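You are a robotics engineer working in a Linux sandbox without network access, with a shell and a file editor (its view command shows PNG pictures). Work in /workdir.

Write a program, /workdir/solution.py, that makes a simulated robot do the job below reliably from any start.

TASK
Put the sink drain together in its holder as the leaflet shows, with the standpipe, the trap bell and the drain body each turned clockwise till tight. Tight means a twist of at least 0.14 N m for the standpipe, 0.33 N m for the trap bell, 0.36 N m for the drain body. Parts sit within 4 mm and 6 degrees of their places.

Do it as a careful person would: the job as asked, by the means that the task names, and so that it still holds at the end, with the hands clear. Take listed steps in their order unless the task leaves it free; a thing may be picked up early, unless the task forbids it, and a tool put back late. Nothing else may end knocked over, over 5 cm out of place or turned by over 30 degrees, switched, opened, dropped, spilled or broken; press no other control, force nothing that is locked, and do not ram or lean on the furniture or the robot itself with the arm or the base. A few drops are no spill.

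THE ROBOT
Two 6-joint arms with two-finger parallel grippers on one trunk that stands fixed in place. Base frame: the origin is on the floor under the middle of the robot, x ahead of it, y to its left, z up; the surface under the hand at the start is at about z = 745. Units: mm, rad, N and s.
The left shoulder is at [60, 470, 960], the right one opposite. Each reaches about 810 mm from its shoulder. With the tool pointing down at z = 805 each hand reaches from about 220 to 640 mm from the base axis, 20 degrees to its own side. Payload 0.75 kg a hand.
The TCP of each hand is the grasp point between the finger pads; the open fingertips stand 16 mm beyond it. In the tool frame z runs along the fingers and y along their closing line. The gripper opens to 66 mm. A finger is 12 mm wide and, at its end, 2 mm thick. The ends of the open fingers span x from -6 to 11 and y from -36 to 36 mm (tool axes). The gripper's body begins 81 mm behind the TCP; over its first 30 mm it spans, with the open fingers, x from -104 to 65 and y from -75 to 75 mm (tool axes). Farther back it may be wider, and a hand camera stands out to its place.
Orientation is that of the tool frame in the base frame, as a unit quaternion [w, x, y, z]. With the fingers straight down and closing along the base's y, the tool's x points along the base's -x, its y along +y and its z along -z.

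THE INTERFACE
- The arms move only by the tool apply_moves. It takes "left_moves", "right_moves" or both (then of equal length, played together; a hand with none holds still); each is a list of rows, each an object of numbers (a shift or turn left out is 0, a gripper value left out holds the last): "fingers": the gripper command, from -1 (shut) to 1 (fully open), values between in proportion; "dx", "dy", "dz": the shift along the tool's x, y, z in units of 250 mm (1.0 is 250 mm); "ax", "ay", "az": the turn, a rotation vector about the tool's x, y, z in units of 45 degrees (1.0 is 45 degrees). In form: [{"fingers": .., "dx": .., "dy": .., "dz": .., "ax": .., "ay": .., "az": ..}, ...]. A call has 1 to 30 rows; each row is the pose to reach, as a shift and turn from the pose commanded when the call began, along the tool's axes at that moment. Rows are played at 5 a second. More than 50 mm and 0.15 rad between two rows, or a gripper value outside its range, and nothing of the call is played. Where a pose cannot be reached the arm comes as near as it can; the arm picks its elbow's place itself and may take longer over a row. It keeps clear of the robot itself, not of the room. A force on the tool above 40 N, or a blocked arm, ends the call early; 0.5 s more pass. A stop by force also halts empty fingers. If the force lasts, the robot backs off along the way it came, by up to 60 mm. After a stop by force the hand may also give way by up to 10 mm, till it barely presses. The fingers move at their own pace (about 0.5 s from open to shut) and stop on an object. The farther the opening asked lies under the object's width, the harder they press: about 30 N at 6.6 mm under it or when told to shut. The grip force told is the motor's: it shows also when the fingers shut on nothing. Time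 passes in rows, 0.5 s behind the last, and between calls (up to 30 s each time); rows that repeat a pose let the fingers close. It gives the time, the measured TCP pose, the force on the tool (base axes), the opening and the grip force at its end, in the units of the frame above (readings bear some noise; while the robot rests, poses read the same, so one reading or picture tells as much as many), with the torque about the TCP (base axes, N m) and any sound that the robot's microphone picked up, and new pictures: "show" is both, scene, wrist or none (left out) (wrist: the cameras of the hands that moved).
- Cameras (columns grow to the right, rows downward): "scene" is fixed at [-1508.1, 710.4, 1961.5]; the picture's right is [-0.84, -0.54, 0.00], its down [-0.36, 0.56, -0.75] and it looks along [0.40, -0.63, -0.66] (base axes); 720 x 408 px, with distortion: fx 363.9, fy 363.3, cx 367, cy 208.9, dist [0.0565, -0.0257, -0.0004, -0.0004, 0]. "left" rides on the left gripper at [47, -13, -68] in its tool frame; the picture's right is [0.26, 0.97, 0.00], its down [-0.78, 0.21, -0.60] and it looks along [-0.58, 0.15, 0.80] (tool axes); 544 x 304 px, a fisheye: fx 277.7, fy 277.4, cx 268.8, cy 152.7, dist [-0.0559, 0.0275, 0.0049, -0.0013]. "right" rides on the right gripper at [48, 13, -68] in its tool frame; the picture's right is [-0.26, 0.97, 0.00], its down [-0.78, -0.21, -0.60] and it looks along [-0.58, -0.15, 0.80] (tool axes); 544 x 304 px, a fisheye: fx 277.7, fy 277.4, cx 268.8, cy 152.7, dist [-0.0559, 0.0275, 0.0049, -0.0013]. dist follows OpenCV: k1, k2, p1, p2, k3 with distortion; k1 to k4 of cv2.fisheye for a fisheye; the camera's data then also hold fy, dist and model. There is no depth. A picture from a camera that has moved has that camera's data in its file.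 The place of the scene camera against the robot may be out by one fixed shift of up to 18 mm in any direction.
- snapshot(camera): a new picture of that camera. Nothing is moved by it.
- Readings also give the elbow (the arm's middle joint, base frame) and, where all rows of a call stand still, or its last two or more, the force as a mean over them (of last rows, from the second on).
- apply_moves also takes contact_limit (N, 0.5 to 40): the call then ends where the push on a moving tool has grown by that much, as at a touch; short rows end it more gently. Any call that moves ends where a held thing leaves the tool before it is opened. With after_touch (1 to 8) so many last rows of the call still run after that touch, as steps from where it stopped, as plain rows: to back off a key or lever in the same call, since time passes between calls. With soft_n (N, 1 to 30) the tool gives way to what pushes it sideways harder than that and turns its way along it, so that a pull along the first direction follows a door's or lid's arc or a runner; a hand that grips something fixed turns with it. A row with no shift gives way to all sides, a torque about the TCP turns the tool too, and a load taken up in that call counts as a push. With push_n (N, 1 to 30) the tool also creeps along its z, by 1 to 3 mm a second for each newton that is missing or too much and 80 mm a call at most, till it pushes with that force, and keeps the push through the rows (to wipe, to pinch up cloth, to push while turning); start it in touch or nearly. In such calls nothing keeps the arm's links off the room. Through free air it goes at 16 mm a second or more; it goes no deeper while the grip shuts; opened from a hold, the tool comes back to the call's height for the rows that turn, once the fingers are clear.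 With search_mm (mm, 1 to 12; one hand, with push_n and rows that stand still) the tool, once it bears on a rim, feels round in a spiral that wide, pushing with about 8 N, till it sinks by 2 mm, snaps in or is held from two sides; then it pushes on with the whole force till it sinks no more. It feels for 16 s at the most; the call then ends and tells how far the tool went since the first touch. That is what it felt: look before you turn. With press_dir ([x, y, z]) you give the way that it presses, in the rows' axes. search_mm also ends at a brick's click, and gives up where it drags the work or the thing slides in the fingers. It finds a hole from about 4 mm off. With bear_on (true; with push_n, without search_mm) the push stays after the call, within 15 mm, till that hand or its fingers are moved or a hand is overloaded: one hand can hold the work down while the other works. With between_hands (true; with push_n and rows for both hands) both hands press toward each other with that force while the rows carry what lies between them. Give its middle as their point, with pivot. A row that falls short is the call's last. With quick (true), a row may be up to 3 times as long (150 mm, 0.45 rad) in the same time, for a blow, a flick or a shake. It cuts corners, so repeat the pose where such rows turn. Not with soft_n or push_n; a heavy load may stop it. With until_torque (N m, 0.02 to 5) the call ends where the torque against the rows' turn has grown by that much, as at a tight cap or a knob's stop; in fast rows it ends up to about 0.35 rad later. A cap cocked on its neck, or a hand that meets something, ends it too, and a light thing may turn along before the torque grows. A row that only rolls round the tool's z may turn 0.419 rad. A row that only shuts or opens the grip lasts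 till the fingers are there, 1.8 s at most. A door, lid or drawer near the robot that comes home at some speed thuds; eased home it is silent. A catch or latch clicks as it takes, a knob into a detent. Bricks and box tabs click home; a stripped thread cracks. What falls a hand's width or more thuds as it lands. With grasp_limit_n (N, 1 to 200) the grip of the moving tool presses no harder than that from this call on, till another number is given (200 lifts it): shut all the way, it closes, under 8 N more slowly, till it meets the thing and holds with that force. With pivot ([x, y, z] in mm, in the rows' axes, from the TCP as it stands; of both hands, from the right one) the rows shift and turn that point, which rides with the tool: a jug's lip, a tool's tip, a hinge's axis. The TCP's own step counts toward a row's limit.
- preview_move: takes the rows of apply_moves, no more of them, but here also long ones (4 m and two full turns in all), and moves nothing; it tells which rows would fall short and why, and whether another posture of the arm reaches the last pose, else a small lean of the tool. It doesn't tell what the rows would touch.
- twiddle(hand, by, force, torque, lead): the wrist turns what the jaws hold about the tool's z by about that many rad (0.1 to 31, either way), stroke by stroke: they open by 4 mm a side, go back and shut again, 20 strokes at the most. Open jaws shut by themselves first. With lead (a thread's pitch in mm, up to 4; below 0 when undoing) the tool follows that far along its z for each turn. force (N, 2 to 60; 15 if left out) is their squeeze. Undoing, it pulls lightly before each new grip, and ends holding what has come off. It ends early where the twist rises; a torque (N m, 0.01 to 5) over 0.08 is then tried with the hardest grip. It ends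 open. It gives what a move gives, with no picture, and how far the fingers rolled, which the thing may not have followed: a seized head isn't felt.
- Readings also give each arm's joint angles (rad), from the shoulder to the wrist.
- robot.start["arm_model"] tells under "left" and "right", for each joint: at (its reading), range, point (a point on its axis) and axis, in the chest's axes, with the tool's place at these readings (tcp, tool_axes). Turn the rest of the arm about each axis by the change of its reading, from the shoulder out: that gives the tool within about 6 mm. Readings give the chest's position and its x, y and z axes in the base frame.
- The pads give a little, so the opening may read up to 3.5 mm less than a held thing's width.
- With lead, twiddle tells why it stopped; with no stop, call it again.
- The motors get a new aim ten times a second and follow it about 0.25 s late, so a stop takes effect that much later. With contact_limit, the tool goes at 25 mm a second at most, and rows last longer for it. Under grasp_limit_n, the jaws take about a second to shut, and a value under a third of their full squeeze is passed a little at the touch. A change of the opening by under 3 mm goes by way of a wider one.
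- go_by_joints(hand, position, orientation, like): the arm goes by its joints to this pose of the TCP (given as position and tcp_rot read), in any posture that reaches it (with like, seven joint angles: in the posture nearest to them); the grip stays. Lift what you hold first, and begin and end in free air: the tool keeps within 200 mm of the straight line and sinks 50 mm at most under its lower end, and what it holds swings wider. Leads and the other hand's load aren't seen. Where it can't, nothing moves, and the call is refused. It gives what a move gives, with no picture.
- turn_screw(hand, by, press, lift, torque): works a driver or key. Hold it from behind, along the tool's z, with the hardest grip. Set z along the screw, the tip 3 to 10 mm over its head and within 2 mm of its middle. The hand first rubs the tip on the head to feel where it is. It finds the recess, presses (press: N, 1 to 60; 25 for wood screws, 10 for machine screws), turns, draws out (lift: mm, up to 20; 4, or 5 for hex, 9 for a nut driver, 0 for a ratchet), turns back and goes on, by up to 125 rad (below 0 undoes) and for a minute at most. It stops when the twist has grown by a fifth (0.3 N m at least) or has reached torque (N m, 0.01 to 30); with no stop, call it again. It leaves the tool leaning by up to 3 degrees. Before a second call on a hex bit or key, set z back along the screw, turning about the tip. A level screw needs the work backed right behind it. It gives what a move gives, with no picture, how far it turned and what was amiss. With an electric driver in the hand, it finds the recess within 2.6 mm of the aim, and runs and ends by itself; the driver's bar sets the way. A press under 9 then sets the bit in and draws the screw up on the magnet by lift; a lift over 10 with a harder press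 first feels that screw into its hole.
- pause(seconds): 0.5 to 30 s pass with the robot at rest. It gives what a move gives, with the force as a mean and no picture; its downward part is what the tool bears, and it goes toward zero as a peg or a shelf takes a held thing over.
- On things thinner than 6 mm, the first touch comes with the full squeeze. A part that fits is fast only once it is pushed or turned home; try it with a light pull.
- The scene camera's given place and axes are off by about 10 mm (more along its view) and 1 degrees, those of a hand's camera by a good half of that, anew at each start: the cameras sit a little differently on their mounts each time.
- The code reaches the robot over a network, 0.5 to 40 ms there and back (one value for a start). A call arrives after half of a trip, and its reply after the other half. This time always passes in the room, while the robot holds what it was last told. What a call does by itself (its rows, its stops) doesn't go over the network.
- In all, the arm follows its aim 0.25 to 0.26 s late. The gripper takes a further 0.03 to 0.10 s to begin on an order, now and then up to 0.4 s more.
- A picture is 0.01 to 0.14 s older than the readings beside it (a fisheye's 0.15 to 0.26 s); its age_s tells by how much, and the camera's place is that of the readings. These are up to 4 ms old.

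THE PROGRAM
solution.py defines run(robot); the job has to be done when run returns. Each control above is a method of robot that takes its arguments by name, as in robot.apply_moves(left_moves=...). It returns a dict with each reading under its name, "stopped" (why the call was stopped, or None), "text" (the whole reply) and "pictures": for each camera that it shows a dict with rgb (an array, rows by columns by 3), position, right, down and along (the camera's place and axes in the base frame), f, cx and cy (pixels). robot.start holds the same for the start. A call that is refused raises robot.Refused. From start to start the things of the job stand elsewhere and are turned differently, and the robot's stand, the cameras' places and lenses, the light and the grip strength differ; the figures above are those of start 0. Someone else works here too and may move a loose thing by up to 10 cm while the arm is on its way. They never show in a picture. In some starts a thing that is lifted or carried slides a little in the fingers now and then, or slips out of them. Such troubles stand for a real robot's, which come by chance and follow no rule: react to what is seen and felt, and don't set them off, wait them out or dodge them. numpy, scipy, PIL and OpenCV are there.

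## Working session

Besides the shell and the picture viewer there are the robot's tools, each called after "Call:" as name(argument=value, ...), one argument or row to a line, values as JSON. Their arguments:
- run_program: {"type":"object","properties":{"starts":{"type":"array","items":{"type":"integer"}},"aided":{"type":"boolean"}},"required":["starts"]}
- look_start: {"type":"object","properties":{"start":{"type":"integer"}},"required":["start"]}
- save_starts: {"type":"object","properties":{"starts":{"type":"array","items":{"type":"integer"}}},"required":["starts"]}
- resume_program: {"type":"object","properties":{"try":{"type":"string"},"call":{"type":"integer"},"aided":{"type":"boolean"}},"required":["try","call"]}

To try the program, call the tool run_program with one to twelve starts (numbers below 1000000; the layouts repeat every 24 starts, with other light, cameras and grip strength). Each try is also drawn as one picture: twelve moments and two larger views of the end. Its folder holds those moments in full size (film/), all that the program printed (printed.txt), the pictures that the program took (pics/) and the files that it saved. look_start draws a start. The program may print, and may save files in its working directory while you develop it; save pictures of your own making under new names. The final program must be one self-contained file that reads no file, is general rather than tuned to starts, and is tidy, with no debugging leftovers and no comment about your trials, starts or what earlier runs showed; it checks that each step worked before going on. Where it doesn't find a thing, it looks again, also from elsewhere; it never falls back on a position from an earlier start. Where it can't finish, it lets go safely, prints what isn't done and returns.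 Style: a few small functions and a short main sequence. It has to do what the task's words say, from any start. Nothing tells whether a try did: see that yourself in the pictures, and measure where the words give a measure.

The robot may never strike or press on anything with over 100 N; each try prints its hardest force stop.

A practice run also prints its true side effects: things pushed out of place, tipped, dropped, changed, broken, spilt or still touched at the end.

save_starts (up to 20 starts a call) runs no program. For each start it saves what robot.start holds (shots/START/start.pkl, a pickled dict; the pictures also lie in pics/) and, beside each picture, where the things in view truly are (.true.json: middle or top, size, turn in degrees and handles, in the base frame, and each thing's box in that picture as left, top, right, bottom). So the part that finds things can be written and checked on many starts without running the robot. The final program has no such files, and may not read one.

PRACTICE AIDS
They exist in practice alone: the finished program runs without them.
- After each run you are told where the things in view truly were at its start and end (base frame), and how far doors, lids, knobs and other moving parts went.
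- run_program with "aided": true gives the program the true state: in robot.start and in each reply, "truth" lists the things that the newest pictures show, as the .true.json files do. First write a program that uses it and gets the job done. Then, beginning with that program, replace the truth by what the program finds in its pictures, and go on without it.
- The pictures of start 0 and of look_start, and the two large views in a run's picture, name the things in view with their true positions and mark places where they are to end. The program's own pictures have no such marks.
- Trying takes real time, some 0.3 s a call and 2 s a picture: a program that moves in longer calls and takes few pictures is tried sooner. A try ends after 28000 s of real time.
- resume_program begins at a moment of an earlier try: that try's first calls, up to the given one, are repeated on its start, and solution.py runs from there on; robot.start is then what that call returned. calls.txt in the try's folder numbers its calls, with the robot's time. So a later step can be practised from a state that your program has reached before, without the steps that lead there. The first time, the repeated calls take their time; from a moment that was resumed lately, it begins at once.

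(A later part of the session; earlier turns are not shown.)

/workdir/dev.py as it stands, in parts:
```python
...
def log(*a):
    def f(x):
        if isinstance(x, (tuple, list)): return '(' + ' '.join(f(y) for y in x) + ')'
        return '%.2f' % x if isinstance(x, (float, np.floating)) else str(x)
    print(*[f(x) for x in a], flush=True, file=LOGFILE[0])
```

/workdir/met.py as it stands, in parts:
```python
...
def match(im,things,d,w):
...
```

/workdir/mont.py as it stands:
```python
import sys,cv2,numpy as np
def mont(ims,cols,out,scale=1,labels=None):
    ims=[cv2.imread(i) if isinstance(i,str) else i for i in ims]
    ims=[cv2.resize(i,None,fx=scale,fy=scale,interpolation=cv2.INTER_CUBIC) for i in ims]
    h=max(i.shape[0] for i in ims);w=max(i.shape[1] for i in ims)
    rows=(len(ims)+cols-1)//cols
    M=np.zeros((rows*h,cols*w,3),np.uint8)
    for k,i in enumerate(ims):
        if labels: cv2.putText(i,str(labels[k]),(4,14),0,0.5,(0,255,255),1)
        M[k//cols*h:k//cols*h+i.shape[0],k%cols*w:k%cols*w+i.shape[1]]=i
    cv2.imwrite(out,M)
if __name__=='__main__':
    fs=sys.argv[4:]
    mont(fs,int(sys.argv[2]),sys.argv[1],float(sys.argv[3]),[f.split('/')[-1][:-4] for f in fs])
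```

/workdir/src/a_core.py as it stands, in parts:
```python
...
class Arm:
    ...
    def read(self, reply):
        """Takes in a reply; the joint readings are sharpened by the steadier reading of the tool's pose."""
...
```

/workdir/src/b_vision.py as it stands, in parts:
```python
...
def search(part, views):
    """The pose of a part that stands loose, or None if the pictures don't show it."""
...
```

```bash
cd /workdir; ls runs | tail -15; ls runs/031_start7 | head -80; grep -n "cut short" runs/031_start*/log.txt | cut -c1-260
```

```text
030_start3
030_start4
030_start5
031_start0
031_start1
031_start10
031_start11
031_start2
031_start3
031_start4
031_start5
031_start6
031_start7
031_start8
031_start9
calls.txt
ck_0_install_60.pkl
ck_1_install_92.pkl
ck_2_tighten_129.pkl
ck_3_install_271.pkl
ck_4_tighten_309.pkl
ck_5_install_346.pkl
ck_6_install_378.pkl
ck_7_tighten_413.pkl
ck_8_install_468.pkl
ck_9_install_502.pkl
d001_near_l.jpg
d002_near_l.jpg
d003_held_l.jpg
d004_held_r.jpg
d005_held_l.jpg
d006_held_r.jpg
d007_inspect_l.jpg
d008_inspect_r.jpg
d009_near_l.jpg
d010_near_l.jpg
d011_held_l.jpg
d012_held_r.jpg
d013_held_l.jpg
d014_held_r.jpg
d015_inspect_l.jpg
d016_inspect_r.jpg
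d017_inspect_r.jpg
d018_inspect_l.jpg
d019_near_l.jpg
d020_near_l.jpg
d021_held_l.jpg
d022_held_r.jpg
d023_held_l.jpg
d024_held_r.jpg
d025_inspect_l.jpg
d026_inspect_r.jpg
d027_inspect_r.jpg
d028_inspect_l.jpg
d029_inspect_r.jpg
d030_inspect_l.jpg
d031_near_l.jpg
d032_near_l.jpg
d033_held_l.jpg
d034_held_r.jpg
d035_held_l.jpg
d036_held_r.jpg
d037_inspect_l.jpg
d038_inspect_r.jpg
d039_near_r.jpg
d040_near_r.jpg
d041_held_r.jpg
d042_held_l.jpg
d043_held_r.jpg
d044_held_l.jpg
d045_inspect_r.jpg
d046_inspect_l.jpg
d047_inspect_r.jpg
d048_inspect_l.jpg
d049_near_r.jpg
d050_near_r.jpg
d051_held_r.jpg
d052_held_l.jpg
d053_held_r.jpg
d054_held_l.jpg
d055_inspect_r.jpg
d056_inspect_l.jpg
d057_near_l.jpg
d058_near_l.jpg
d059_near_r.jpg
d060_near_r.jpg
d061_held_r.jpg
d062_held_l.jpg
d063_held_r.jpg
d064_held_l.jpg
d065_inspect_r.jpg
d066_inspect_l.jpg
d067_near_r.jpg
d068_near_r.jpg
d069_held_r.jpg
runs/031_start0/log.txt:94:cut short right stopped in row 30 (right hand): the torque grew by the amount asked; the commanded pose is now the measured one () [ 0.94  0.94  0.85 -0.21  1.24  1.19] [ 0.79  0.9   0.84  0.29  1.23 -1.13] [ 0.94  0.94  0.83 -0.21  
runs/031_start0/log.txt:97:cut short right stopped in row 3 (right hand): the torque grew by the amount asked; the commanded pose is now the measured one () [ 0.79  0.94  0.84  0.29  1.24 -1.15] [ 0.79  0.91  0.84  0.29  1.23 -1.13] [ 0.81  0.81  1.    0.23  1
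runs/031_start1/log.txt:97:cut short right stopped in row 3 (right hand): the torque grew by the amount asked; the commanded pose is now the measured one () [ 0.55  1.    0.85  0.59  1.09 -1.37] [ 0.55  0.98  0.83  0.59  1.1  -1.37] [ 0.61  0.81  1.15  0.52  0
runs/031_start1/log.txt:100:cut short right stopped in row 3 (right hand): the torque grew by the amount asked; the commanded pose is now the measured one () [ 0.55  0.99  0.86  0.59  1.08 -1.37] [ 0.55  0.97  0.83  0.59  1.1  -1.38] [ 0.6   0.81  1.15  0.52  
runs/031_start1/log.txt:155:cut short right None (right hand out of reach, approached as far as the arm can: row 1 (row 1: the arm can't take that pose from this posture; short by 0.0 mm and 0.07 rad)) [ 0.78  0.81  1.08 -0.36  0.83  0.54] [ 0.79  0.81  1.06 -
runs/031_start10/log.txt:95:cut short right stopped in row 3 (right hand): the torque grew by the amount asked; the commanded pose is now the measured one () [ 0.66  1.03  0.76  0.54  1.17 -1.29] [ 0.66  1.    0.72  0.54  1.2  -1.3 ] [ 0.71  0.83  1.06  0.47  
runs/031_start10/log.txt:98:cut short right stopped in row 3 (right hand): the torque grew by the amount asked; the commanded pose is now the measured one () [ 0.66  1.03  0.74  0.53  1.19 -1.31] [ 0.67  1.    0.73  0.54  1.2  -1.29] [ 0.71  0.82  1.06  0.47  
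runs/031_start11/log.txt:92:cut short left stopped in row 28 (left hand): the torque grew by the amount asked; the commanded pose is now the measured one () [-0.67  0.91  0.96 -0.41  1.07  1.1 ] [-0.91  0.94  0.84  0.44  1.19 -1.32] [-0.66  0.98  0.8  -0.42  1
runs/031_start11/log.txt:95:cut short left stopped in row 9 (left hand): the torque grew by the amount asked; the commanded pose is now the measured one () [-0.87  0.85  1.07  0.38  0.94 -1.01] [-0.91  0.94  0.84  0.44  1.18 -1.34] [-0.87  0.81  1.09  0.37  0.
runs/031_start11/log.txt:194:cut short left None (left hand out of reach, approached as far as the arm can: row 1 (row 1: the arm can't take that pose from this posture; short by 0.0 mm and 0.07 rad)) [-0.6   0.75  1.   -0.38  1.02  0.73] [-0.59  0.74  0.99 -0
runs/031_start2/log.txt:93:cut short left stopped in row 30 (left hand): the torque grew by the amount asked; the commanded pose is now the measured one () [-0.68  1.01  0.76 -0.35  1.26  1.13] [-0.93  0.96  0.79  0.5   1.23 -1.41] [-0.68  1.    0.75 -0.36  1.
runs/031_start2/log.txt:96:cut short left stopped in row 3 (left hand): the torque grew by the amount asked; the commanded pose is now the measured one () [-0.93  1.    0.78  0.5   1.25 -1.42] [-0.93  0.97  0.78  0.5   1.24 -1.42] [-0.89  0.82  1.04  0.43  0.9
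runs/031_start3/log.txt:46:cut short left stopped in row 11 (left hand): the held thing left the tool; the commanded pose is now the measured one () [-0.28  0.36  1.57 -0.09  0.67  0.35] [-0.28  0.48  1.67 -0.13  0.42  0.4 ] [-0.28  0.33  1.55 -0.08  0.69  0.3
runs/031_start3/log.txt:130:cut short right stopped in row 7 (right hand): the torque grew by the amount asked; the commanded pose is now the measured one () [ 0.63  0.95  0.97  0.66  0.78 -1.07] [ 0.6   1.02  0.78  0.69  0.96 -1.19] [ 0.68  0.86  1.08  0.54  
runs/031_start3/log.txt:133:cut short right stopped in row 4 (right hand): the torque grew by the amount asked; the commanded pose is now the measured one () [ 0.61  1.    0.85  0.69  0.9  -1.17] [ 0.6   1.01  0.79  0.69  0.96 -1.21] [ 0.68  0.86  1.09  0.54  
runs/031_start4/log.txt:94:cut short right stopped in row 8 (right hand): the torque grew by the amount asked; the commanded pose is now the measured one () [ 0.82  0.88  0.97  0.2   1.09 -0.78] [ 0.8   0.91  0.84  0.25  1.22 -1.1 ] [ 0.83  0.82  0.99  0.18  1
runs/031_start4/log.txt:97:cut short right stopped in row 9 (right hand): the torque grew by the amount asked; the commanded pose is now the measured one () [ 0.82  0.88  0.99  0.2   1.08 -0.79] [ 0.8   0.92  0.85  0.25  1.22 -1.1 ] [ 0.83  0.83  1.    0.18  1
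runs/031_start5/log.txt:95:cut short left stopped in row 3 (left hand): the torque grew by the amount asked; the commanded pose is now the measured one () [-0.82  0.97  0.87  0.55  1.17 -1.34] [-0.82  0.93  0.87  0.55  1.16 -1.33] [-0.78  0.77  1.15  0.49  0.8
runs/031_start5/log.txt:98:cut short left stopped in row 3 (left hand): the torque grew by the amount asked; the commanded pose is now the measured one () [-0.82  0.96  0.88  0.56  1.14 -1.35] [-0.82  0.93  0.86  0.56  1.16 -1.34] [-0.78  0.78  1.14  0.49  0.8
runs/031_start6/log.txt:45:cut short left stopped in row 14 (left hand): the held thing left the tool; the commanded pose is now the measured one () [-0.95  0.91  0.59  0.13  1.11 -0.35] [-0.48  0.5   1.26 -0.31  0.88  0.42] [-0.95  0.89  0.57  0.14  1.11 -0.3
runs/031_start7/log.txt:95:cut short right stopped in row 3 (right hand): the torque grew by the amount asked; the commanded pose is now the measured one () [ 0.72  1.05  0.64  0.35  1.25 -1.06] [ 0.71  1.02  0.62  0.35  1.25 -1.05] [ 0.75  0.88  0.87  0.26  1
runs/031_start7/log.txt:98:cut short right stopped in row 4 (right hand): the torque grew by the amount asked; the commanded pose is now the measured one () [ 0.72  1.04  0.67  0.35  1.23 -1.04] [ 0.72  1.02  0.64  0.35  1.25 -1.05] [ 0.75  0.88  0.88  0.26  1
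runs/031_start7/log.txt:262:cut short right stopped in row 10 (right hand): the held thing left the tool; the commanded pose is now the measured one () [ 0.76  0.68  1.02  0.19  0.97 -0.09] [ 0.76  0.64  1.    0.19  1.   -0.08] [ 0.76  0.67  1.04  0.2   0.94 -
runs/031_start8/log.txt:93:cut short right stopped in row 3 (right hand): the torque grew by the amount asked; the commanded pose is now the measured one () [ 0.71  0.99  0.74  0.18  1.34 -1.09] [ 0.71  0.95  0.75  0.17  1.32 -1.08] [ 0.72  0.88  0.87  0.13  1
runs/031_start8/log.txt:96:cut short right stopped in row 3 (right hand): the torque grew by the amount asked; the commanded pose is now the measured one () [ 0.71  0.98  0.76  0.17  1.33 -1.08] [ 0.71  0.94  0.76  0.17  1.32 -1.07] [ 0.72  0.87  0.88  0.12  1
runs/031_start9/log.txt:94:cut short left stopped in row 5 (left hand): the torque grew by the amount asked; the commanded pose is now the measured one () [-0.87  0.94  0.85  0.29  1.17 -1.17] [-0.88  0.94  0.79  0.31  1.22 -1.25] [-0.84  0.83  1.01  0.24  0.9
runs/031_start9/log.txt:97:cut short left stopped in row 4 (left hand): the torque grew by the amount asked; the commanded pose is now the measured one () [-0.87  0.97  0.8   0.31  1.23 -1.25] [-0.87  0.94  0.79  0.31  1.22 -1.26] [-0.84  0.82  0.99  0.24  1. 
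```

```bash
cd /workdir; echo == 3; sed -n 40,64p runs/031_start3/log.txt | cut -c1-330; echo == 6; sed -n 38,47p runs/031_start6/log.txt | cut -c1-330; echo == 7; sed -n 250,275p runs/031_start7/log.txt | cut -c1-330; tail -12 runs/031_start6/calls.txt | cut -c1-300
```

```text
== 3
STEP 0 install trap cup cpu 21.13
PLAN trap cup left True 71.38 [539.12  -7.8  757.  ] [150.   -18.56]
  near trap cup [ 24.79 279.07  -0.47] tilt 0.09 (0.93 137) 0.91 136 ERR [ 0.6  0.4 -0.5] yaw 1.3 truetilt 0 #62
  near trap cup [ 24.48 278.93  -0.07] tilt 0.18 (0.92 211) 0.94 76 ERR [ 0.2  0.2 -0.1] yaw 2.1 truetilt 0 #66
  at [-0.73  0.02  0.15 -0.03 -0.09 -0.14]
  shut 3.40 32.40 [-0.95  0.02  0.06  0.   -0.12 -0.1 ]
cut short left stopped in row 11 (left hand): the held thing left the tool; the commanded pose is now the measured one () [-0.28  0.36  1.57 -0.09  0.67  0.35] [-0.28  0.48  1.67 -0.13  0.42  0.4 ] [-0.28  0.33  1.55 -0.08  0.69  0.34] 71
  anchor right 0.78 125 [-0.25  0.37 -0.22  0.05  0.04  0.04]
  held trap cup [-1.23 -1.35 56.42] tilt 1.14 (0.35 229) 0.00 [ 0.79 -0.74  3.93 -0.89 -0.43 -3.  ] ERR [ -51.2 -349.3   56.4] yaw -16.9 truetilt 0 #77
  search drain body 0.57 0.78 400 [ 612.52 -182.86  745.  ]
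  survey drain body [  73.4  -175.07    0.  ] tilt 0.00  ERR [-1.   1.4  0. ] yaw 0.0 truetilt 0 #96
  search trap cup 0.32 0.76 287 [590.61 341.97 745.  ]
  survey trap cup [ 51.49 349.77   0.  ] tilt 0.00  ERR [1.5 1.8 0. ] yaw 1.6 truetilt 0 #96
  search trap bell 0.46 0.77 191 [415.58 286.27 745.  ]
  search trap bell 0.29 0.46 343 [824.13 -58.4  745.  ]
  search trap bell 0.24 0.39 274 [397.74 253.6  745.  ]
  survey trap bell [-123.54  294.06    0.  ] tilt 0.00  ERR [-0.3  1.   0. ] yaw 0.6 truetilt 0 #96
  search standpipe 0.54 0.92 212 [481.52 123.51 745.  ]
  survey standpipe [-57.6  131.31   0.  ] tilt 0.00  ERR [0.4 0.7 0. ] yaw 0.0 truetilt 0 #96
  search strainer basket 0.58 0.91 261 [ 603.65 -327.84  745.  ]
  survey strainer basket [  64.53 -320.05   -0.  ] tilt 0.00  ERR [-1.9  2.5 -0. ] yaw -0.4 truetilt 0 #96
  search splash guard 0.60 0.97 292 [387.14 -20.68 745.  ]
  survey splash guard [-151.97  -12.89    0.  ] tilt 0.00  ERR [-0.1  0.3  0. ] yaw 0.0 truetilt 0 #96
  search gasket 0.54 0.47 426 [ 398.84 -210.83  745.  ]
  search gasket 0.53 0.87 413 [ 394.81 -206.71  757.  ]
== 6
STEP 0 install trap cup cpu 19.01
PLAN trap cup left True 67.11 [ 441.97 -114.96  757.  ] [145.     7.41]
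  near trap cup [ 95.2  254.77   0.13] tilt 0.14 (0.93 139) 0.93 139 ERR [ 2.1 -1.1  0.1] yaw 0.3 truetilt 0 #64
  near trap cup [ 94.48 254.86   0.79] tilt 0.40 (0.82 191) 0.93 52 ERR [ 1.4 -1.   0.8] yaw 1.1 truetilt 0 #68
  at [ 0.04  0.09 -0.64  0.02 -0.05 -0.02]
  shut 3.50 32.50 [ 0.03  0.12 -0.61  0.07 -0.08  0.04]
SOUND 74 heard: thud
cut short left stopped in row 14 (left hand): the held thing left the tool; the commanded pose is now the measured one () [-0.95  0.91  0.59  0.13  1.11 -0.35] [-0.48  0.5   1.26 -0.31  0.88  0.42] [-0.95  0.89  0.57  0.14  1.11 -0.35] 74
Traceback (most recent call last):
  File "solution.py", line 1250, in run
== 7
  held splash guard [  3.62   3.54 162.35] tilt 0.82 (0.87 82) 17.50 [ 2.24  4.38 -8.63  0.17 -0.96 -0.  ] ERR [-0.4 -0.5  1.4] yaw 0.0 truetilt 2 #579
  anchor left 0.79 49 [-0.51  0.41  0.07  0.01 -0.01 -0.  ]
  held splash guard [  0.75   0.5  169.07] tilt 0.39 (0.80 81) 17.50 [ 0.01 -0.02  0.03  0.51 -0.13 -0.  ] ERR [-0.2 -0.5  1.1] yaw 0.0 truetilt 1 #583
  mouth [ 0.35 -0.36  0.02  0.05  0.04 -0.36]
  pressed [2.21 1.61 7.97] (1.20 1.60 13.70)
  pressed [ 0.59 -0.64  7.65] (14.20 13.50 4.40)
  pressed [0.71 0.18 7.92] (13.60 13.50 5.60)
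  anchor left 0.88 45 [-1.07  0.39 -0.14 -0.01 -0.02  0.02]
  held splash guard [  4.57  -1.21 175.  ] tilt 6.11 (0.90 85) 17.00 [ 1.87 -0.89 -1.28 -4.92 -3.86 -0.  ] ERR [-0.4 -1.2  8. ] yaw 0.0 truetilt 6 #592
  anchor left 0.80 43 [-1.12  0.34 -0.12 -0.01 -0.03  0.02]
  held splash guard [  1.73   0.82 170.57] tilt 1.10 (0.78 84) 16.90 [ 0.05  0.28  0.37  0.84  0.13 -0.  ] ERR [-0.3 -0.2  1.6] yaw 0.0 truetilt 1 #597
  mouth [-0.34 -0.41  0.37 -0.04 -0.04  0.18]
cut short right stopped in row 10 (right hand): the held thing left the tool; the commanded pose is now the measured one () [ 0.76  0.68  1.02  0.19  0.97 -0.09] [ 0.76  0.64  1.    0.19  1.   -0.08] [ 0.76  0.67  1.04  0.2   0.94 -0.09] 601
  pressed [1.27 1.   6.12] (-5.60 -4.00 -2.40)
  anchor left 0.82 44 [-0.99 -0.21 -0.1   0.   -0.01 -0.  ]
  held splash guard [  1.74   2.5  186.04] tilt 2.50 (0.30 84) 0.00 [-0.66  0.55 -2.93  1.03  1.    0.01] ERR [ 0.7  3.5 36. ] yaw 0.0 truetilt 0 #604
  search splash guard 0.29 0.56 80 [209.24 -45.18 745.  ]
  search splash guard 0.29 0.44 89 [209.35 -70.2  745.  ]
  search splash guard 0.28 0.48 72 [209.07  -3.88 745.  ]
  survey splash guard [-274.28  -35.81    0.  ] tilt 0.00  ERR [-275.3  -34.8 -150. ] yaw 0.0 truetilt 0 #623
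PLAN splash guard left True 73.23 [484.44  -8.93 895.  ] [155.    20.26]
  near splash guard [-274.97  -38.5    -0.6 ] tilt 0.01 (0.15 68) 0.16 68 ERR [-276.   -37.5 -150.6] yaw 0.0 truetilt 0 #625
  search splash guard 0.29 0.52 74 [209.01 -46.28 745.  ]
  search splash guard 0.29 0.42 70 [208.77  29.99 745.  ]
  search splash guard 0.28 0.48 87 [209.41 -72.05 745.  ]
  survey splash guard NONE (491.00 -11.00 908.00)
63 161.3 s apply_moves
64 162.1 s apply_moves
65 164.6 s apply_moves
66 167.3 s apply_moves
67 170.1 s apply_moves
68 170.8 s apply_moves
69 173.2 s apply_moves
70 176.0 s apply_moves
71 177.3 s apply_moves
72 180.3 s apply_moves
73 184.1 s apply_moves
74 187.4 s apply_moves
```

```bash
cd /workdir; ls runs/031_start6 runs/031_start6/pics | head -70; cat runs/031_start6/printed.txt | head -30; grep -n "held" runs/031_start*/log.txt | grep -v "cut short" | awk -F'[][]' '{print $1, $4}' | cut -c1-150 | awk 'NR%1==0' | head -0
```

```text
runs/031_start6:
calls.txt
ck_0_install_62.pkl
d001_near_l.jpg
d002_near_l.jpg
film
film.png
log.txt
pics
printed.txt
solution.py

runs/031_start6/pics:
000_left.json
000_left.png
000_right.json
000_right.png
000_scene.json
000_scene.png
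007_left.json
007_left.png
010_left.json
010_left.png
013_left.json
013_left.png
015_left.json
015_left.png
018_left.json
018_left.png
021_left.json
021_left.png
023_left.json
023_left.png
026_left.json
026_left.png
029_left.json
029_left.png
031_left.json
031_left.png
034_left.json
034_left.png
038_right.json
038_right.png
041_right.json
041_right.png
044_right.json
044_right.png
046_right.json
046_right.png
049_right.json
049_right.png
052_right.json
052_right.png
055_right.json
055_right.png
057_right.json
057_right.png
060_right.json
060_right.png
063_right.json
063_right.png
067_left.json
067_left.png
070_left.json
070_left.png
072_left.json
072_left.png
076_right.json
076_right.png
078_right.json
FAILED 74 Failure('the left arm was stopped on its way to [468. -80. 863.]')
```

```bash
cd /workdir; cat > /tmp/h.py <<'E'
import re,sys,glob
for s in range(12):
    L=open(f'runs/{sys.argv[1]}_start{s}/log.txt').read().split('\n')
    out=[];first=False
    for l in L:
        if l.startswith('PLAN'): first=True; out.append('|')
        m=re.match(r'  held (\D+) \[.*?\] tilt (\S+) \((\S+) \d+\) (\S+) \[(.*?)\]',l)
        if m:
            v=[float(x) for x in m.group(5).split()]
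            if first: out.append(m.group(1).split()[-1][:4])
            out.append('%.0f'%v[2]+('X' if float(m.group(4))<.5 else '')); first=False
    print(s,' '.join(out))
E
python3 /tmp/h.py 031; grep -c SOUND runs/031_start*/log.txt; cat runs/031_start3/calls.txt | sed -n 64,76p
```

```text
0 | cup 1 -0 | stan 0 -0 | bell -0 -0 | gask 1 0 | body -1 -0 | bask 0 -0 |
1 | cup 3 -1 | stan 1 -0 | | bell 1 -3 | gask -0 -1 | body 0 -1
2 | cup 0 0 | stan -2 0 | bell -2 -0 | gask 0 -0 | body -1 0 | bask -0 0 |
3 | cup 4X | cup -0 0 | stan -1 0 | bell 0 0 | gask 1 0 | body 0 -0
4 | cup 2 -0 | stan -1 0 | bell 1 1 | gask 0 0 | body 1 0 | bask 2 0 |
5 | cup 0 -0 | stan -1 -0 | bell 1 -0 | gask -1 1 | body -0 -1 | body -3 -0 | bask -0 0 | bask -0 -0 | bask 4 -1 |
6 |
7 | cup -1 0 | stan -1 -0 | bell 0 1 | gask -0 0 | body 1 -1 | bask 2 -0 | | guar -1 -0 | guar -9 0 -1 0 -3X |
8 | cup -0 -0 | stan -0 -0 | bell 3 0 | gask 1 0 | body -0 -2 | bask -0 0 |
9 | cup -1 -0 | stan 0 0 | bell 1 0 | gask 2 -1 | body 1 -0 | bask 1 0 | guar 1 0 | guar -7 -0 | guar -4 -0 | guar -7 0 | guar -6 -0 | guar -5 -0 -1 1 | guar -7 -0 -0 0 -1 0 | guar -6 -0
10 | cup 0 -0 | stan -2 0 | bell -0 0 | gask 1 0 | body -1 -0 | bask 0 -0 | guar 1 0 |
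11 | cup -1 -0 | stan -3 0 | bell 1 -0 | gask -0 -0 | body -1 -0 | bask -0 -0 | bask 0 0 | bask -2 -3 | guar -0 0 | guar -7 0 | guar -7 -1 | guar -5 0 | guar -5 -0 | guar -4 -0 | guar -8 -0 0 -0 -0
runs/031_start0/log.txt:0
runs/031_start1/log.txt:0
runs/031_start10/log.txt:0
runs/031_start11/log.txt:0
runs/031_start2/log.txt:0
runs/031_start3/log.txt:0
runs/031_start4/log.txt:0
runs/031_start5/log.txt:0
runs/031_start6/log.txt:1
runs/031_start7/log.txt:0
runs/031_start8/log.txt:0
runs/031_start9/log.txt:0
64 168.8 s apply_moves
65 171.4 s apply_moves
66 172.1 s apply_moves
67 174.5 s apply_moves
68 177.3 s apply_moves
69 178.6 s apply_moves
70 181.6 s apply_moves
71 184.3 s apply_moves
72 185.1 s go_by_joints
73 189.1 s apply_moves
74 192.4 s apply_moves
75 197.0 s apply_moves
76 197.8 s apply_moves
```

```bash
cd /workdir; ls runs/031_start9/*inspect* | tail -22 | head -8; grep -n "inspect strainer\|inspect splash\|base drain" runs/031_start*/log.txt | cut -c1-170 | head -50
```

```text
runs/031_start9/d045_inspect_r.jpg
runs/031_start9/d046_inspect_l.jpg
runs/031_start9/d047_inspect_l.jpg
runs/031_start9/d048_inspect_r.jpg
runs/031_start9/d055_inspect_r.jpg
runs/031_start9/d056_inspect_l.jpg
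runs/031_start9/d063_inspect_l.jpg
runs/031_start9/d064_inspect_r.jpg
runs/031_start0/log.txt:217:  base drain body [ 0.64  0.47 67.15] tilt 0.19 (0.90 276) ERR [-0.4 -0.5  0.2] yaw 0.0 truetilt 0 #425
runs/031_start0/log.txt:218:  inspect strainer basket [ -2.74   1.13 118.27] tilt 1.00 (0.64 112) ERR [-2.7  0.1  4.3] yaw -11.3 truetilt 0 #425
runs/031_start10/log.txt:221:  base drain body [ 0.34  0.13 67.1 ] tilt 0.13 (0.90 283) ERR [0.3 0.1 0.1] yaw 0.0 truetilt 0 #504
runs/031_start10/log.txt:222:  inspect strainer basket [ -0.31  -0.   112.5 ] tilt 2.79 (0.91 92) ERR [-0.3 -2.  -1.5] yaw 1.5 truetilt 0 #504
runs/031_start10/log.txt:239:  base drain body [ 0.42  0.26 67.05] tilt 0.19 (0.90 256) ERR [ 0.4 -0.7  0.1] yaw 0.0 truetilt 0 #541
runs/031_start10/log.txt:240:  inspect splash guard [  0.1    0.45 155.45] tilt 3.24 (0.80 78) ERR [0.1 0.4 5.4] yaw 0.0 truetilt 0 #541
runs/031_start11/log.txt:215:  base drain body [ 1.05 -0.13 67.18] tilt 0.16 (0.87 273) ERR [ 0.1 -0.1  0.2] yaw 0.0 truetilt 0 #461
runs/031_start11/log.txt:216:  inspect strainer basket [ -2.16   3.44 114.73] tilt 5.23 (0.64 94) ERR [-3.2  1.4  0.7] yaw 4.6 truetilt 0 #461
runs/031_start11/log.txt:231:  base drain body [ 1.16 -0.16 67.13] tilt 0.07 (0.88 273) ERR [ 0.2 -0.2  0.1] yaw 0.0 truetilt 0 #498
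runs/031_start11/log.txt:232:  inspect strainer basket [ -0.91   2.01 114.83] tilt 4.57 (0.73 96) ERR [-2.9  2.   0.8] yaw 4.7 truetilt 0 #498
runs/031_start11/log.txt:248:  base drain body [ 1.13 -0.06 66.98] tilt 0.07 (0.89 268) ERR [ 0.1 -0.1 -0. ] yaw 0.0 truetilt 0 #538
runs/031_start11/log.txt:249:  inspect strainer basket [  4.12  -0.59 115.93] tilt 2.96 (0.64 99) ERR [2.1 0.4 1.9] yaw 10.3 truetilt 0 #538
runs/031_start11/log.txt:268:  base drain body [ 0.84 -0.07 67.01] tilt 0.11 (0.86 261) ERR [-0.2 -0.1  0. ] yaw 0.0 truetilt 0 #575
runs/031_start11/log.txt:269:  inspect splash guard [  2.56   0.17 153.81] tilt 2.14 (0.75 82) ERR [1.6 1.2 3.8] yaw 0.0 truetilt 0 #575
runs/031_start11/log.txt:284:  base drain body [ 0.86 -0.49 67.04] tilt 0.10 (0.85 263) ERR [-0.1 -0.5  0. ] yaw 0.0 truetilt 0 #612
runs/031_start11/log.txt:285:  inspect splash guard [  1.79  -1.31 153.55] tilt 0.87 (0.69 71) ERR [ 1.8 -1.3  3.6] yaw 0.0 truetilt 0 #612
runs/031_start11/log.txt:300:  base drain body [ 0.58 -0.49 67.01] tilt 0.05 (0.85 263) ERR [-0.4 -0.5  0. ] yaw 0.0 truetilt 0 #654
runs/031_start11/log.txt:301:  inspect splash guard [  1.84  -0.91 153.96] tilt 1.62 (0.73 81) ERR [1.8 0.1 4. ] yaw 0.0 truetilt 0 #654
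runs/031_start11/log.txt:316:  base drain body [ 0.65 -0.55 67.23] tilt 0.12 (0.85 267) ERR [-0.3 -0.5  0.2] yaw 0.0 truetilt 0 #687
runs/031_start11/log.txt:317:  inspect splash guard [  0.46  -0.12 154.03] tilt 0.73 (0.77 85) ERR [-0.5  1.9  4. ] yaw 0.0 truetilt 0 #687
runs/031_start11/log.txt:333:  base drain body [ 0.26 -0.32 67.1 ] tilt 0.13 (0.84 261) ERR [ 0.3 -0.3  0.1] yaw 0.0 truetilt 0 #723
runs/031_start11/log.txt:334:  inspect splash guard [  1.01  -1.95 153.62] tilt 1.25 (0.71 85) ERR [ 1.  -1.   3.6] yaw 0.0 truetilt 0 #723
runs/031_start11/log.txt:349:  base drain body [-0.29 -0.42 67.2 ] tilt 0.10 (0.87 259) ERR [-0.3 -0.4  0.2] yaw 0.0 truetilt 0 #757
runs/031_start11/log.txt:350:  inspect splash guard [  1.16  -0.33 153.99] tilt 1.95 (0.72 83) ERR [0.2 0.7 4. ] yaw 0.0 truetilt 0 #757
runs/031_start2/log.txt:212:  base drain body [ 0.86 -0.19 66.99] tilt 0.07 (0.87 269) ERR [-0.1 -0.2 -0. ] yaw 0.0 truetilt 0 #438
runs/031_start2/log.txt:213:  inspect strainer basket [ -1.64   0.37 118.04] tilt 1.53 (0.69 100) ERR [-2.6  0.4  4. ] yaw 9.0 truetilt 0 #438
runs/031_start4/log.txt:214:  base drain body [ 0.88  0.05 67.14] tilt 0.21 (0.84 275) ERR [-0.1  0.1  0.1] yaw 0.0 truetilt 0 #467
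runs/031_start4/log.txt:215:  inspect strainer basket [ -2.27  -2.97 115.17] tilt 3.76 (0.68 95) ERR [-3.3 -4.   1.2] yaw -4.2 truetilt 0 #467
runs/031_start5/log.txt:239:  base drain body [ 0.06  0.14 67.45] tilt 0.07 (0.86 282) ERR [ 0.1 -0.9  0.4] yaw 0.0 truetilt 0 #503
runs/031_start5/log.txt:240:  inspect strainer basket [  0.29  -1.4  112.98] tilt 4.04 (0.78 101) ERR [-0.7 -1.4 -1. ] yaw 3.4 truetilt 0 #503
runs/031_start5/log.txt:255:  base drain body [-0.1  -0.04 67.45] tilt 0.06 (0.87 280) ERR [-0.1 -0.   0.5] yaw 0.0 truetilt 0 #538
runs/031_start5/log.txt:256:  inspect strainer basket [  0.6   -1.51 112.86] tilt 3.54 (0.79 98) ERR [-1.4 -1.5 -1.1] yaw 2.5 truetilt 0 #538
runs/031_start7/log.txt:218:  base drain body [ 0.74  0.19 67.  ] tilt 0.18 (0.81 278) ERR [-0.3  0.2 -0. ] yaw 0.0 truetilt 0 #502
runs/031_start7/log.txt:219:  inspect strainer basket [ -0.52   0.06 112.82] tilt 2.78 (0.79 92) ERR [-1.5 -0.9 -1.2] yaw 0.0 truetilt 0 #502
runs/031_start7/log.txt:241:  base drain body [ 0.93  0.43 66.85] tilt 0.21 (0.77 267) ERR [-0.1  0.4 -0.1] yaw 0.0 truetilt 0 #560
runs/031_start7/log.txt:242:  inspect splash guard [  2.54  -0.07 153.59] tilt 1.89 (0.65 62) ERR [ 0.5 -1.1  3.6] yaw 0.0 truetilt 0 #560
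runs/031_start8/log.txt:213:  base drain body [ 1.01  0.24 66.98] tilt 0.29 (0.85 251) ERR [ 0.   0.2 -0. ] yaw 0.0 truetilt 0 #436
runs/031_start8/log.txt:214:  inspect strainer basket [  3.76  -0.54 114.99] tilt 2.31 (0.59 96) ERR [ 3.8 -1.5  1. ] yaw -12.0 truetilt 0 #436
runs/031_start9/log.txt:217:  base drain body [ 1.13  0.3  66.97] tilt 0.08 (0.85 278) ERR [ 0.1  0.3 -0. ] yaw 0.0 truetilt 0 #468
runs/031_start9/log.txt:218:  inspect strainer basket [  1.27   0.38 113.03] tilt 3.47 (0.93 96) ERR [-0.7 -0.6 -1. ] yaw -3.0 truetilt 0 #468
runs/031_start9/log.txt:237:  base drain body [ 0.39 -1.04 66.99] tilt 0.19 (0.84 273) ERR [ 0.4 -0.  -0. ] yaw 0.0 truetilt 0 #506
runs/031_start9/log.txt:238:  inspect splash guard [  0.8    0.29 153.76] tilt 1.95 (0.74 84) ERR [-0.2  2.3  3.8] yaw 0.0 truetilt 0 #506
runs/031_start9/log.txt:253:  base drain body [ 0.32 -0.9  67.07] tilt 0.17 (0.85 271) ERR [0.3 0.1 0.1] yaw 0.0 truetilt 0 #537
runs/031_start9/log.txt:254:  inspect splash guard [  1.57  -0.68 153.76] tilt 1.73 (0.73 71) ERR [0.6 1.3 3.8] yaw 0.0 truetilt 0 #537
runs/031_start9/log.txt:269:  base drain body [ 0.12 -0.44 67.12] tilt 0.16 (0.82 276) ERR [ 0.1 -0.4  0.1] yaw 0.0 truetilt 0 #574
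runs/031_start9/log.txt:270:  inspect splash guard [  1.19  -0.24 153.78] tilt 1.55 (0.71 80) ERR [0.2 0.8 3.8] yaw 0.0 truetilt 0 #574
runs/031_start9/log.txt:287:  base drain body [-0.24 -1.15 67.17] tilt 0.12 (0.84 273) ERR [-0.2 -0.1  0.2] yaw 0.0 truetilt 0 #611
runs/031_start9/log.txt:288:  inspect splash guard [  1.06  -1.05 153.68] tilt 1.38 (0.77 82) ERR [0.1 0.9 3.7] yaw 0.0 truetilt 0 #611
runs/031_start9/log.txt:303:  base drain body [-0.09 -0.94 67.06] tilt 0.12 (0.84 269) ERR [-0.1  0.1  0.1] yaw 0.0 truetilt 0 #646
runs/031_start9/log.txt:304:  inspect splash guard [  0.51  -1.03 153.8 ] tilt 0.99 (0.73 82) ERR [1.5 1.  3.8] yaw 0.0 truetilt 0 #646
```

```bash
cd /workdir; python3 mont.py v/a.png 2 0.75 runs/031_start9/d055_inspect_r.jpg runs/031_start9/d056_inspect_l.jpg runs/031_start9/d063_inspect_l.jpg runs/031_start9/d064_inspect_r.jpg
```

```text
(no output)
```

View /workdir/v/a.png

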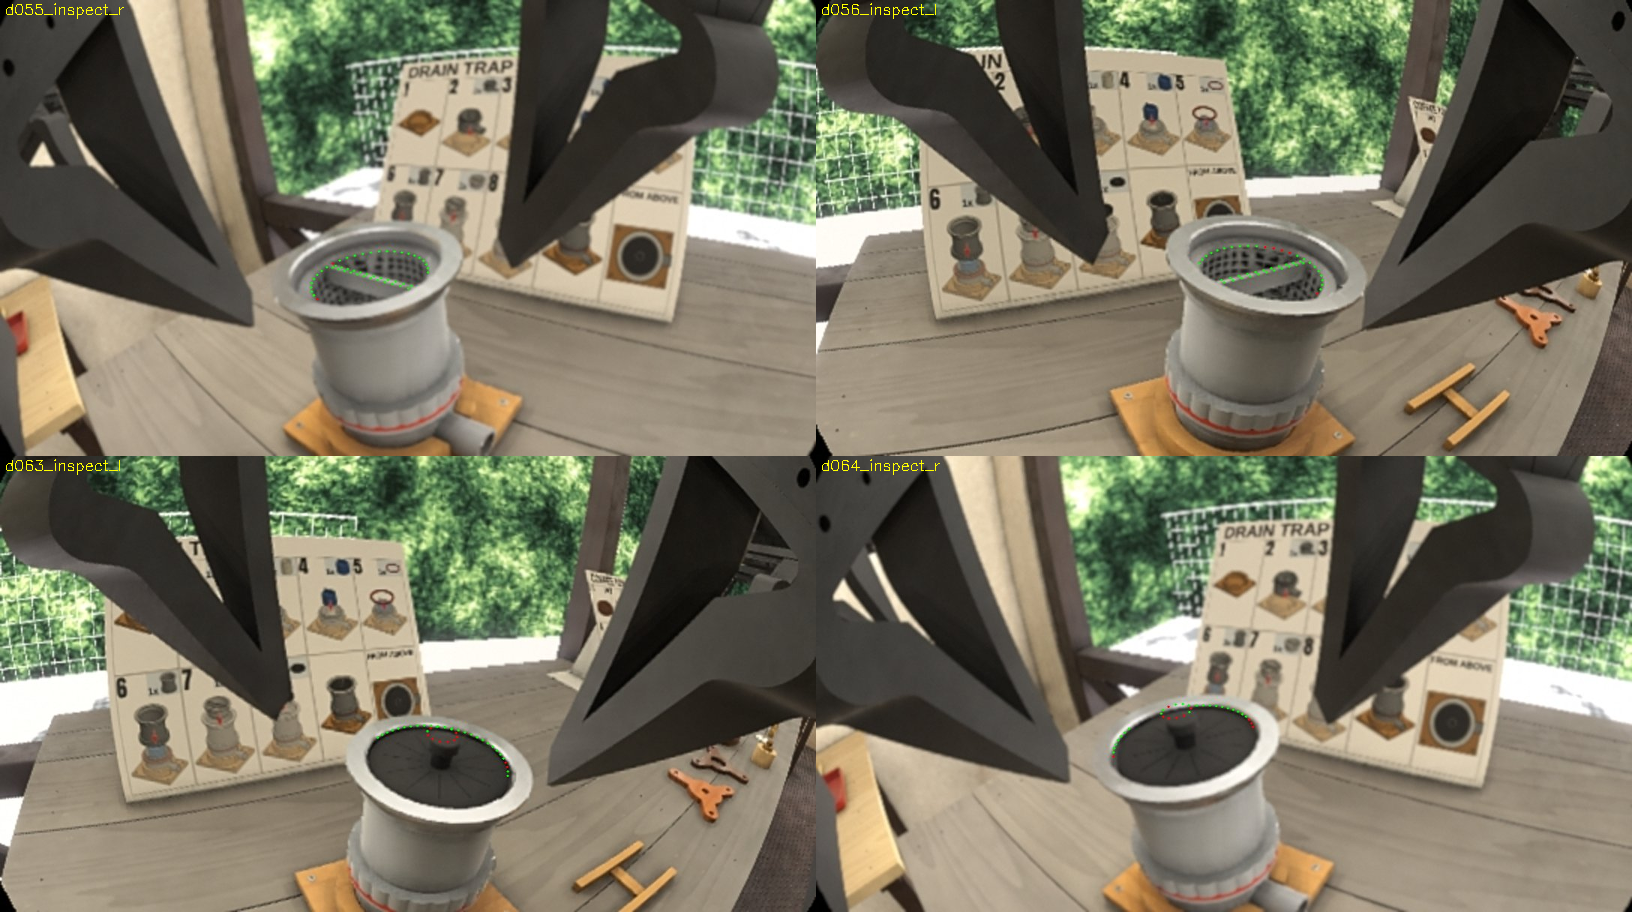

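```bash
cd /workdir; cat > /tmp/h.py <<'E'
import re,sys,glob
for s in range(12):
    t=open(f'runs/{sys.argv[1]}_start{s}/log.txt').read()
    if 'STEP 7' not in t: continue
    t=t.split('STEP 7')[1].split('STEP 8')[0]
    out=[]
    for l in t.split('\n'):
        if l.startswith('SWEEP'): out.append(l[17:])
        m=re.match(r'  turn \[(.*?)\] \[(.*?)\] (\S+) (\S+) (\S+) (.*)',l)
        if m:
            a=[float(x) for x in m.group(1).split()]
            y=re.search(r'body (\S+) (\S+) (\S+?)\)',m.group(6))
            out.append('%.0f/%.0f w%.1f M%.2f y%.0f;'%(a[0],a[1],float(m.group(4)),-float(m.group(5)),float(y.group(1)) if y else 0))
    print(s,' '.join(out[:16]))
E
python3 /tmp/h.py 031; grep -n -B3 -A3 "near trap bell" runs/031_start1/log.txt | cut -c1-200 | head -24;  grep -n -A3 "PLAN splash" runs/031_start7/log.txt | cut -c1-200 | head -8
```

```text
0 right -1 [ 25.  35. 120.] 94/94 w12.7 M-0.00 y-79; 74/74 w11.3 M0.11 y-154; 3/3 w11.3 M-0.01 y-157; 3/3 w11.3 M0.02 y-160; 3/3 w11.3 M-0.03 y-163; 3/3 w11.3 M0.03 y-166; 3/2 w11.4 M0.21 y-168; 3/3 w11.9 M0.38 y-169; 4/4 w12.5 M0.44 y-169; 4/4 w13.6 M0.40 y-170; 4/4 w14.2 M0.37 y-170; 4/4 w14.8 M0.43 y-170; 4/4 w16.0 M0.44 y-170; 4/4 w16.4 M0.49 y-170; 4/3 w17.4 M0.74 y-171;
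1 right -1 [ 40.  35. 110.] 94/94 w12.6 M-0.02 y49; 74/74 w11.9 M0.03 y16; 3/3 w11.9 M-0.01 y12; 3/3 w11.9 M-0.02 y9; 3/3 w11.9 M0.03 y7; 3/3 w11.9 M-0.04 y3; 3/3 w11.9 M-0.05 y0; 3/3 w11.9 M0.02 y-3; 3/3 w11.9 M-0.03 y-6; 3/3 w11.9 M-0.04 y-9; 3/3 w11.9 M0.01 y-12; 3/3 w11.9 M-0.01 y-15; 3/3 w11.9 M0.03 y-18; 3/3 w11.9 M0.08 y-21; 3/3 w11.9 M0.10 y-24;
2 left 1 [ 25.  85. 110.] 94/94 w12.2 M0.13 y31; 74/74 w11.0 M0.10 y-44; 3/3 w11.0 M0.17 y-46; 3/3 w11.0 M0.04 y-50; 3/3 w11.0 M0.13 y-53; 3/3 w11.0 M0.15 y-56; 3/2 w11.0 M0.27 y-57; 3/2 w11.1 M0.43 y-59; 4/4 w11.8 M0.53 y-60; 4/4 w13.1 M0.66 y-60;
3 right 1 [45. 65. 90.] 63/63 w12.3 M-0.09 y82; 63/63 w12.7 M-0.05 y43; 43/42 w12.2 M-0.16 y27; 3/3 w12.2 M-0.22 y24; 3/3 w12.2 M-0.05 y21; 3/3 w12.2 M-0.10 y18; 3/3 w12.2 M-0.11 y15; 3/3 w12.2 M-0.13 y12; 3/3 w12.2 M-0.05 y9; 3/3 w12.2 M-0.09 y6; 3/3 w12.2 M-0.04 y3; 3/3 w12.2 M-0.02 y0; 3/3 w12.2 M-0.03 y-3; 3/3 w12.2 M0.03 y-6; 3/3 w12.2 M-0.03 y-9;
4 right -1 [ 25.  35. 120.] 94/94 w11.0 M0.02 y-153; 74/73 w11.5 M0.05 y135; 3/4 w11.5 M-0.04 y131; 3/3 w11.5 M-0.05 y128; 3/3 w11.5 M-0.07 y125; 3/3 w11.5 M0.02 y122; 3/3 w11.5 M0.19 y120; 3/3 w11.6 M0.18 y119; 3/2 w11.9 M0.42 y118; 4/3 w12.4 M0.49 y117; 4/4 w13.9 M0.55 y117; 4/4 w14.9 M0.62 y117;
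5 left 1 [ 25.  85. 110.] 94/94 w12.1 M-0.05 y141; 74/74 w12.1 M-0.15 y69; 3/3 w12.0 M-0.10 y66; 3/3 w12.1 M-0.08 y63; 3/3 w12.0 M-0.01 y61; 3/3 w12.1 M-0.04 y58; 3/3 w12.0 M0.02 y55; 3/3 w12.0 M0.00 y52; 3/3 w12.0 M0.02 y49; 3/2 w12.0 M0.19 y47; 3/3 w12.0 M0.22 y46; 3/2 w12.1 M0.43 y46; 4/4 w12.7 M0.54 y45; 4/4 w13.6 M0.67 y45;
7 right -1 [ 35.  35. 115.] 94/94 w12.7 M-0.10 y170; 74/74 w12.6 M0.02 y96; 3/3 w12.7 M0.04 y93; 3/3 w12.7 M-0.08 y90; 3/3 w12.7 M-0.07 y87; 3/3 w12.7 M0.05 y84; 3/3 w12.7 M0.04 y81; 3/3 w12.7 M0.10 y78; 3/2 w12.7 M0.28 y77; 3/3 w12.8 M0.45 y76; 4/4 w13.4 M0.49 y75; 4/4 w14.6 M0.46 y75; 4/4 w15.0 M0.51 y75; 4/3 w15.7 M0.57 y74; 4/3 w16.2 M0.86 y74;
8 right -1 [ 25.  35. 120.] 94/93 w11.2 M0.02 y-160; 74/74 w11.5 M-0.05 y127; 3/3 w11.5 M-0.03 y125; 3/3 w11.5 M-0.05 y122; 3/3 w11.5 M-0.04 y118; 3/3 w11.5 M-0.01 y116; 3/3 w11.5 M0.03 y113; 3/2 w11.5 M0.20 y111; 3/3 w11.4 M0.30 y110; 4/4 w12.4 M0.44 y109; 4/4 w12.9 M0.46 y109; 4/4 w14.3 M0.50 y109; 4/4 w15.3 M0.62 y108;
9 left 1 [ 30.  85. 120.] 94/94 w11.4 M0.08 y4; 74/74 w11.2 M-0.03 y-68; 3/3 w11.1 M0.04 y-71; 3/3 w11.1 M0.01 y-74; 3/3 w11.1 M-0.02 y-77; 3/3 w11.1 M-0.04 y-80; 3/3 w11.1 M-0.03 y-83; 3/3 w11.1 M0.11 y-86; 3/2 w11.1 M0.24 y-88; 3/2 w11.3 M0.47 y-89; 4/3 w12.0 M0.57 y-89; 4/4 w13.0 M0.69 y-90;
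10 right 1 [ 40.  80. 115.] 94/94 w12.5 M-0.05 y-53; 74/74 w12.5 M-0.01 y-123; 3/3 w12.5 M0.03 y-126; 3/3 w12.5 M0.06 y-129; 3/3 w12.5 M0.03 y-132; 3/3 w12.5 M0.03 y-135; 3/3 w12.5 M0.00 y-138; 3/3 w12.5 M0.03 y-141; 3/3 w12.5 M0.05 y-144; 3/2 w12.6 M0.18 y-145; 3/3 w13.2 M0.23 y-146; 3/3 w13.3 M0.31 y-147; 4/4 w13.8 M0.40 y-147; 4/4 w14.6 M0.46 y-147; 4/4 w16.2 M0.48 y-147;
11 left 1 [ 30.  85. 120.] 94/94 w12.8 M-0.09 y106; 74/74 w12.3 M-0.04 y34; 3/3 w12.7 M-0.01 y31; 3/3 w12.7 M0.01 y27; 3/2 w12.7 M0.02 y25; 3/3 w12.6 M0.11 y22; 3/3 w12.6 M0.08 y19; 3/3 w12.6 M0.19 y16; 3/3 w12.7 M0.25 y14; 3/3 w12.8 M0.44 y12; 4/4 w13.3 M0.43 y12; 4/4 w14.2 M0.42 y12; 4/4 w14.7 M0.57 y12; 4/3 w15.3 M0.65 y11;
107-CHECKPOINT 3_install 252
108-STEP 3 install trap bell cpu 24.70
109-PLAN trap bell left True 60.74 [545.69 -59.16 799.  ] [135.   -59.72]
110:  near trap bell [-144.01  302.26    0.11] tilt 0.04 (0.70 87) 0.71 87 ERR [-2.3 -1.3  0.1] yaw 3.0 truetilt 0 #256
111:  near trap bell [-144.42  302.25    0.97] tilt 0.03 (0.53 139) 0.22 52 ERR [41.4 28.5  1. ] yaw 5.0 truetilt 0 #260
112-  search drain body 0.63 0.88 420 [ 610.92 -236.28  745.  ]
113-  survey drain body [  65.73 -177.05    0.  ] tilt 0.00  ERR [ 1.5 -2.8  0. ] yaw 0.0 truetilt 0 #278
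114-  search trap bell 0.52 0.64 317 [359.15 211.73 745.  ]
--
123-  search gasket 0.47 0.39 284 [ 403.8 -256.6  745. ]
124-  survey gasket [-145.44 -195.08   12.  ] tilt 0.00  ERR [ 1.4 -2.7  0. ] yaw 0.2 truetilt 0 #278
125-PLAN trap bell left True 60.93 [545.69 -59.16 799.  ] [135.   -49.72]
126:  near trap bell [-187.71  272.52    0.38] tilt 0.03 (0.74 87) 0.78 88 ERR [-1.9 -1.3  0.4] yaw 2.5 truetilt 0 #280
127:  near trap bell [-186.2   272.61   -0.71] tilt 0.27 (0.73 144) 0.79 56 ERR [-0.4 -1.2 -0.7] yaw 1.0 truetilt 0 #284
128-  at [ 0.2   0.8   0.47 -0.03  0.11 -0.06]
129-  shut 56.70 33.90 [-0.37 -1.23 -0.21  0.41 -0.18 -0.21]
130-  anchor right 0.74 115 [-0.26  0.02 -0.17  0.06 -0.01  0.  ]
223:PLAN splash guard left True 73.45 [484.25  -9.17 895.  ] [155.    10.26]
224-  near splash guard [-162.51   42.4     0.97] tilt 0.04 (0.98 68) 0.98 68 ERR [-0.3  0.1  1. ] yaw 0.0 truetilt 0 #506
225-  near splash guard [-162.57   42.51    1.15] tilt 0.10 (0.58 116) 0.02 48 ERR [  5.9 -65.7   1.1] yaw 0.0 truetilt 0 #510
226-  search splash guard 0.62 0.98 389 [315.27  98.54 745.  ]
--
228:PLAN splash guard right True 73.09 [484.25  -9.17 895.  ] [155.   -19.74]
229-  near splash guard [-168.06  106.88   -0.52] tilt 0.05 (0.97 68) 0.97 68 ERR [ 0.4 -1.3 -0.5] yaw 0.0 truetilt 0 #530
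230-  near splash guard [-168.49  106.97   -0.58] tilt 0.10 (0.86 117) 0.90 49 ERR [ 0.  -1.3 -0.6] yaw 0.0 truetilt 0 #533
```

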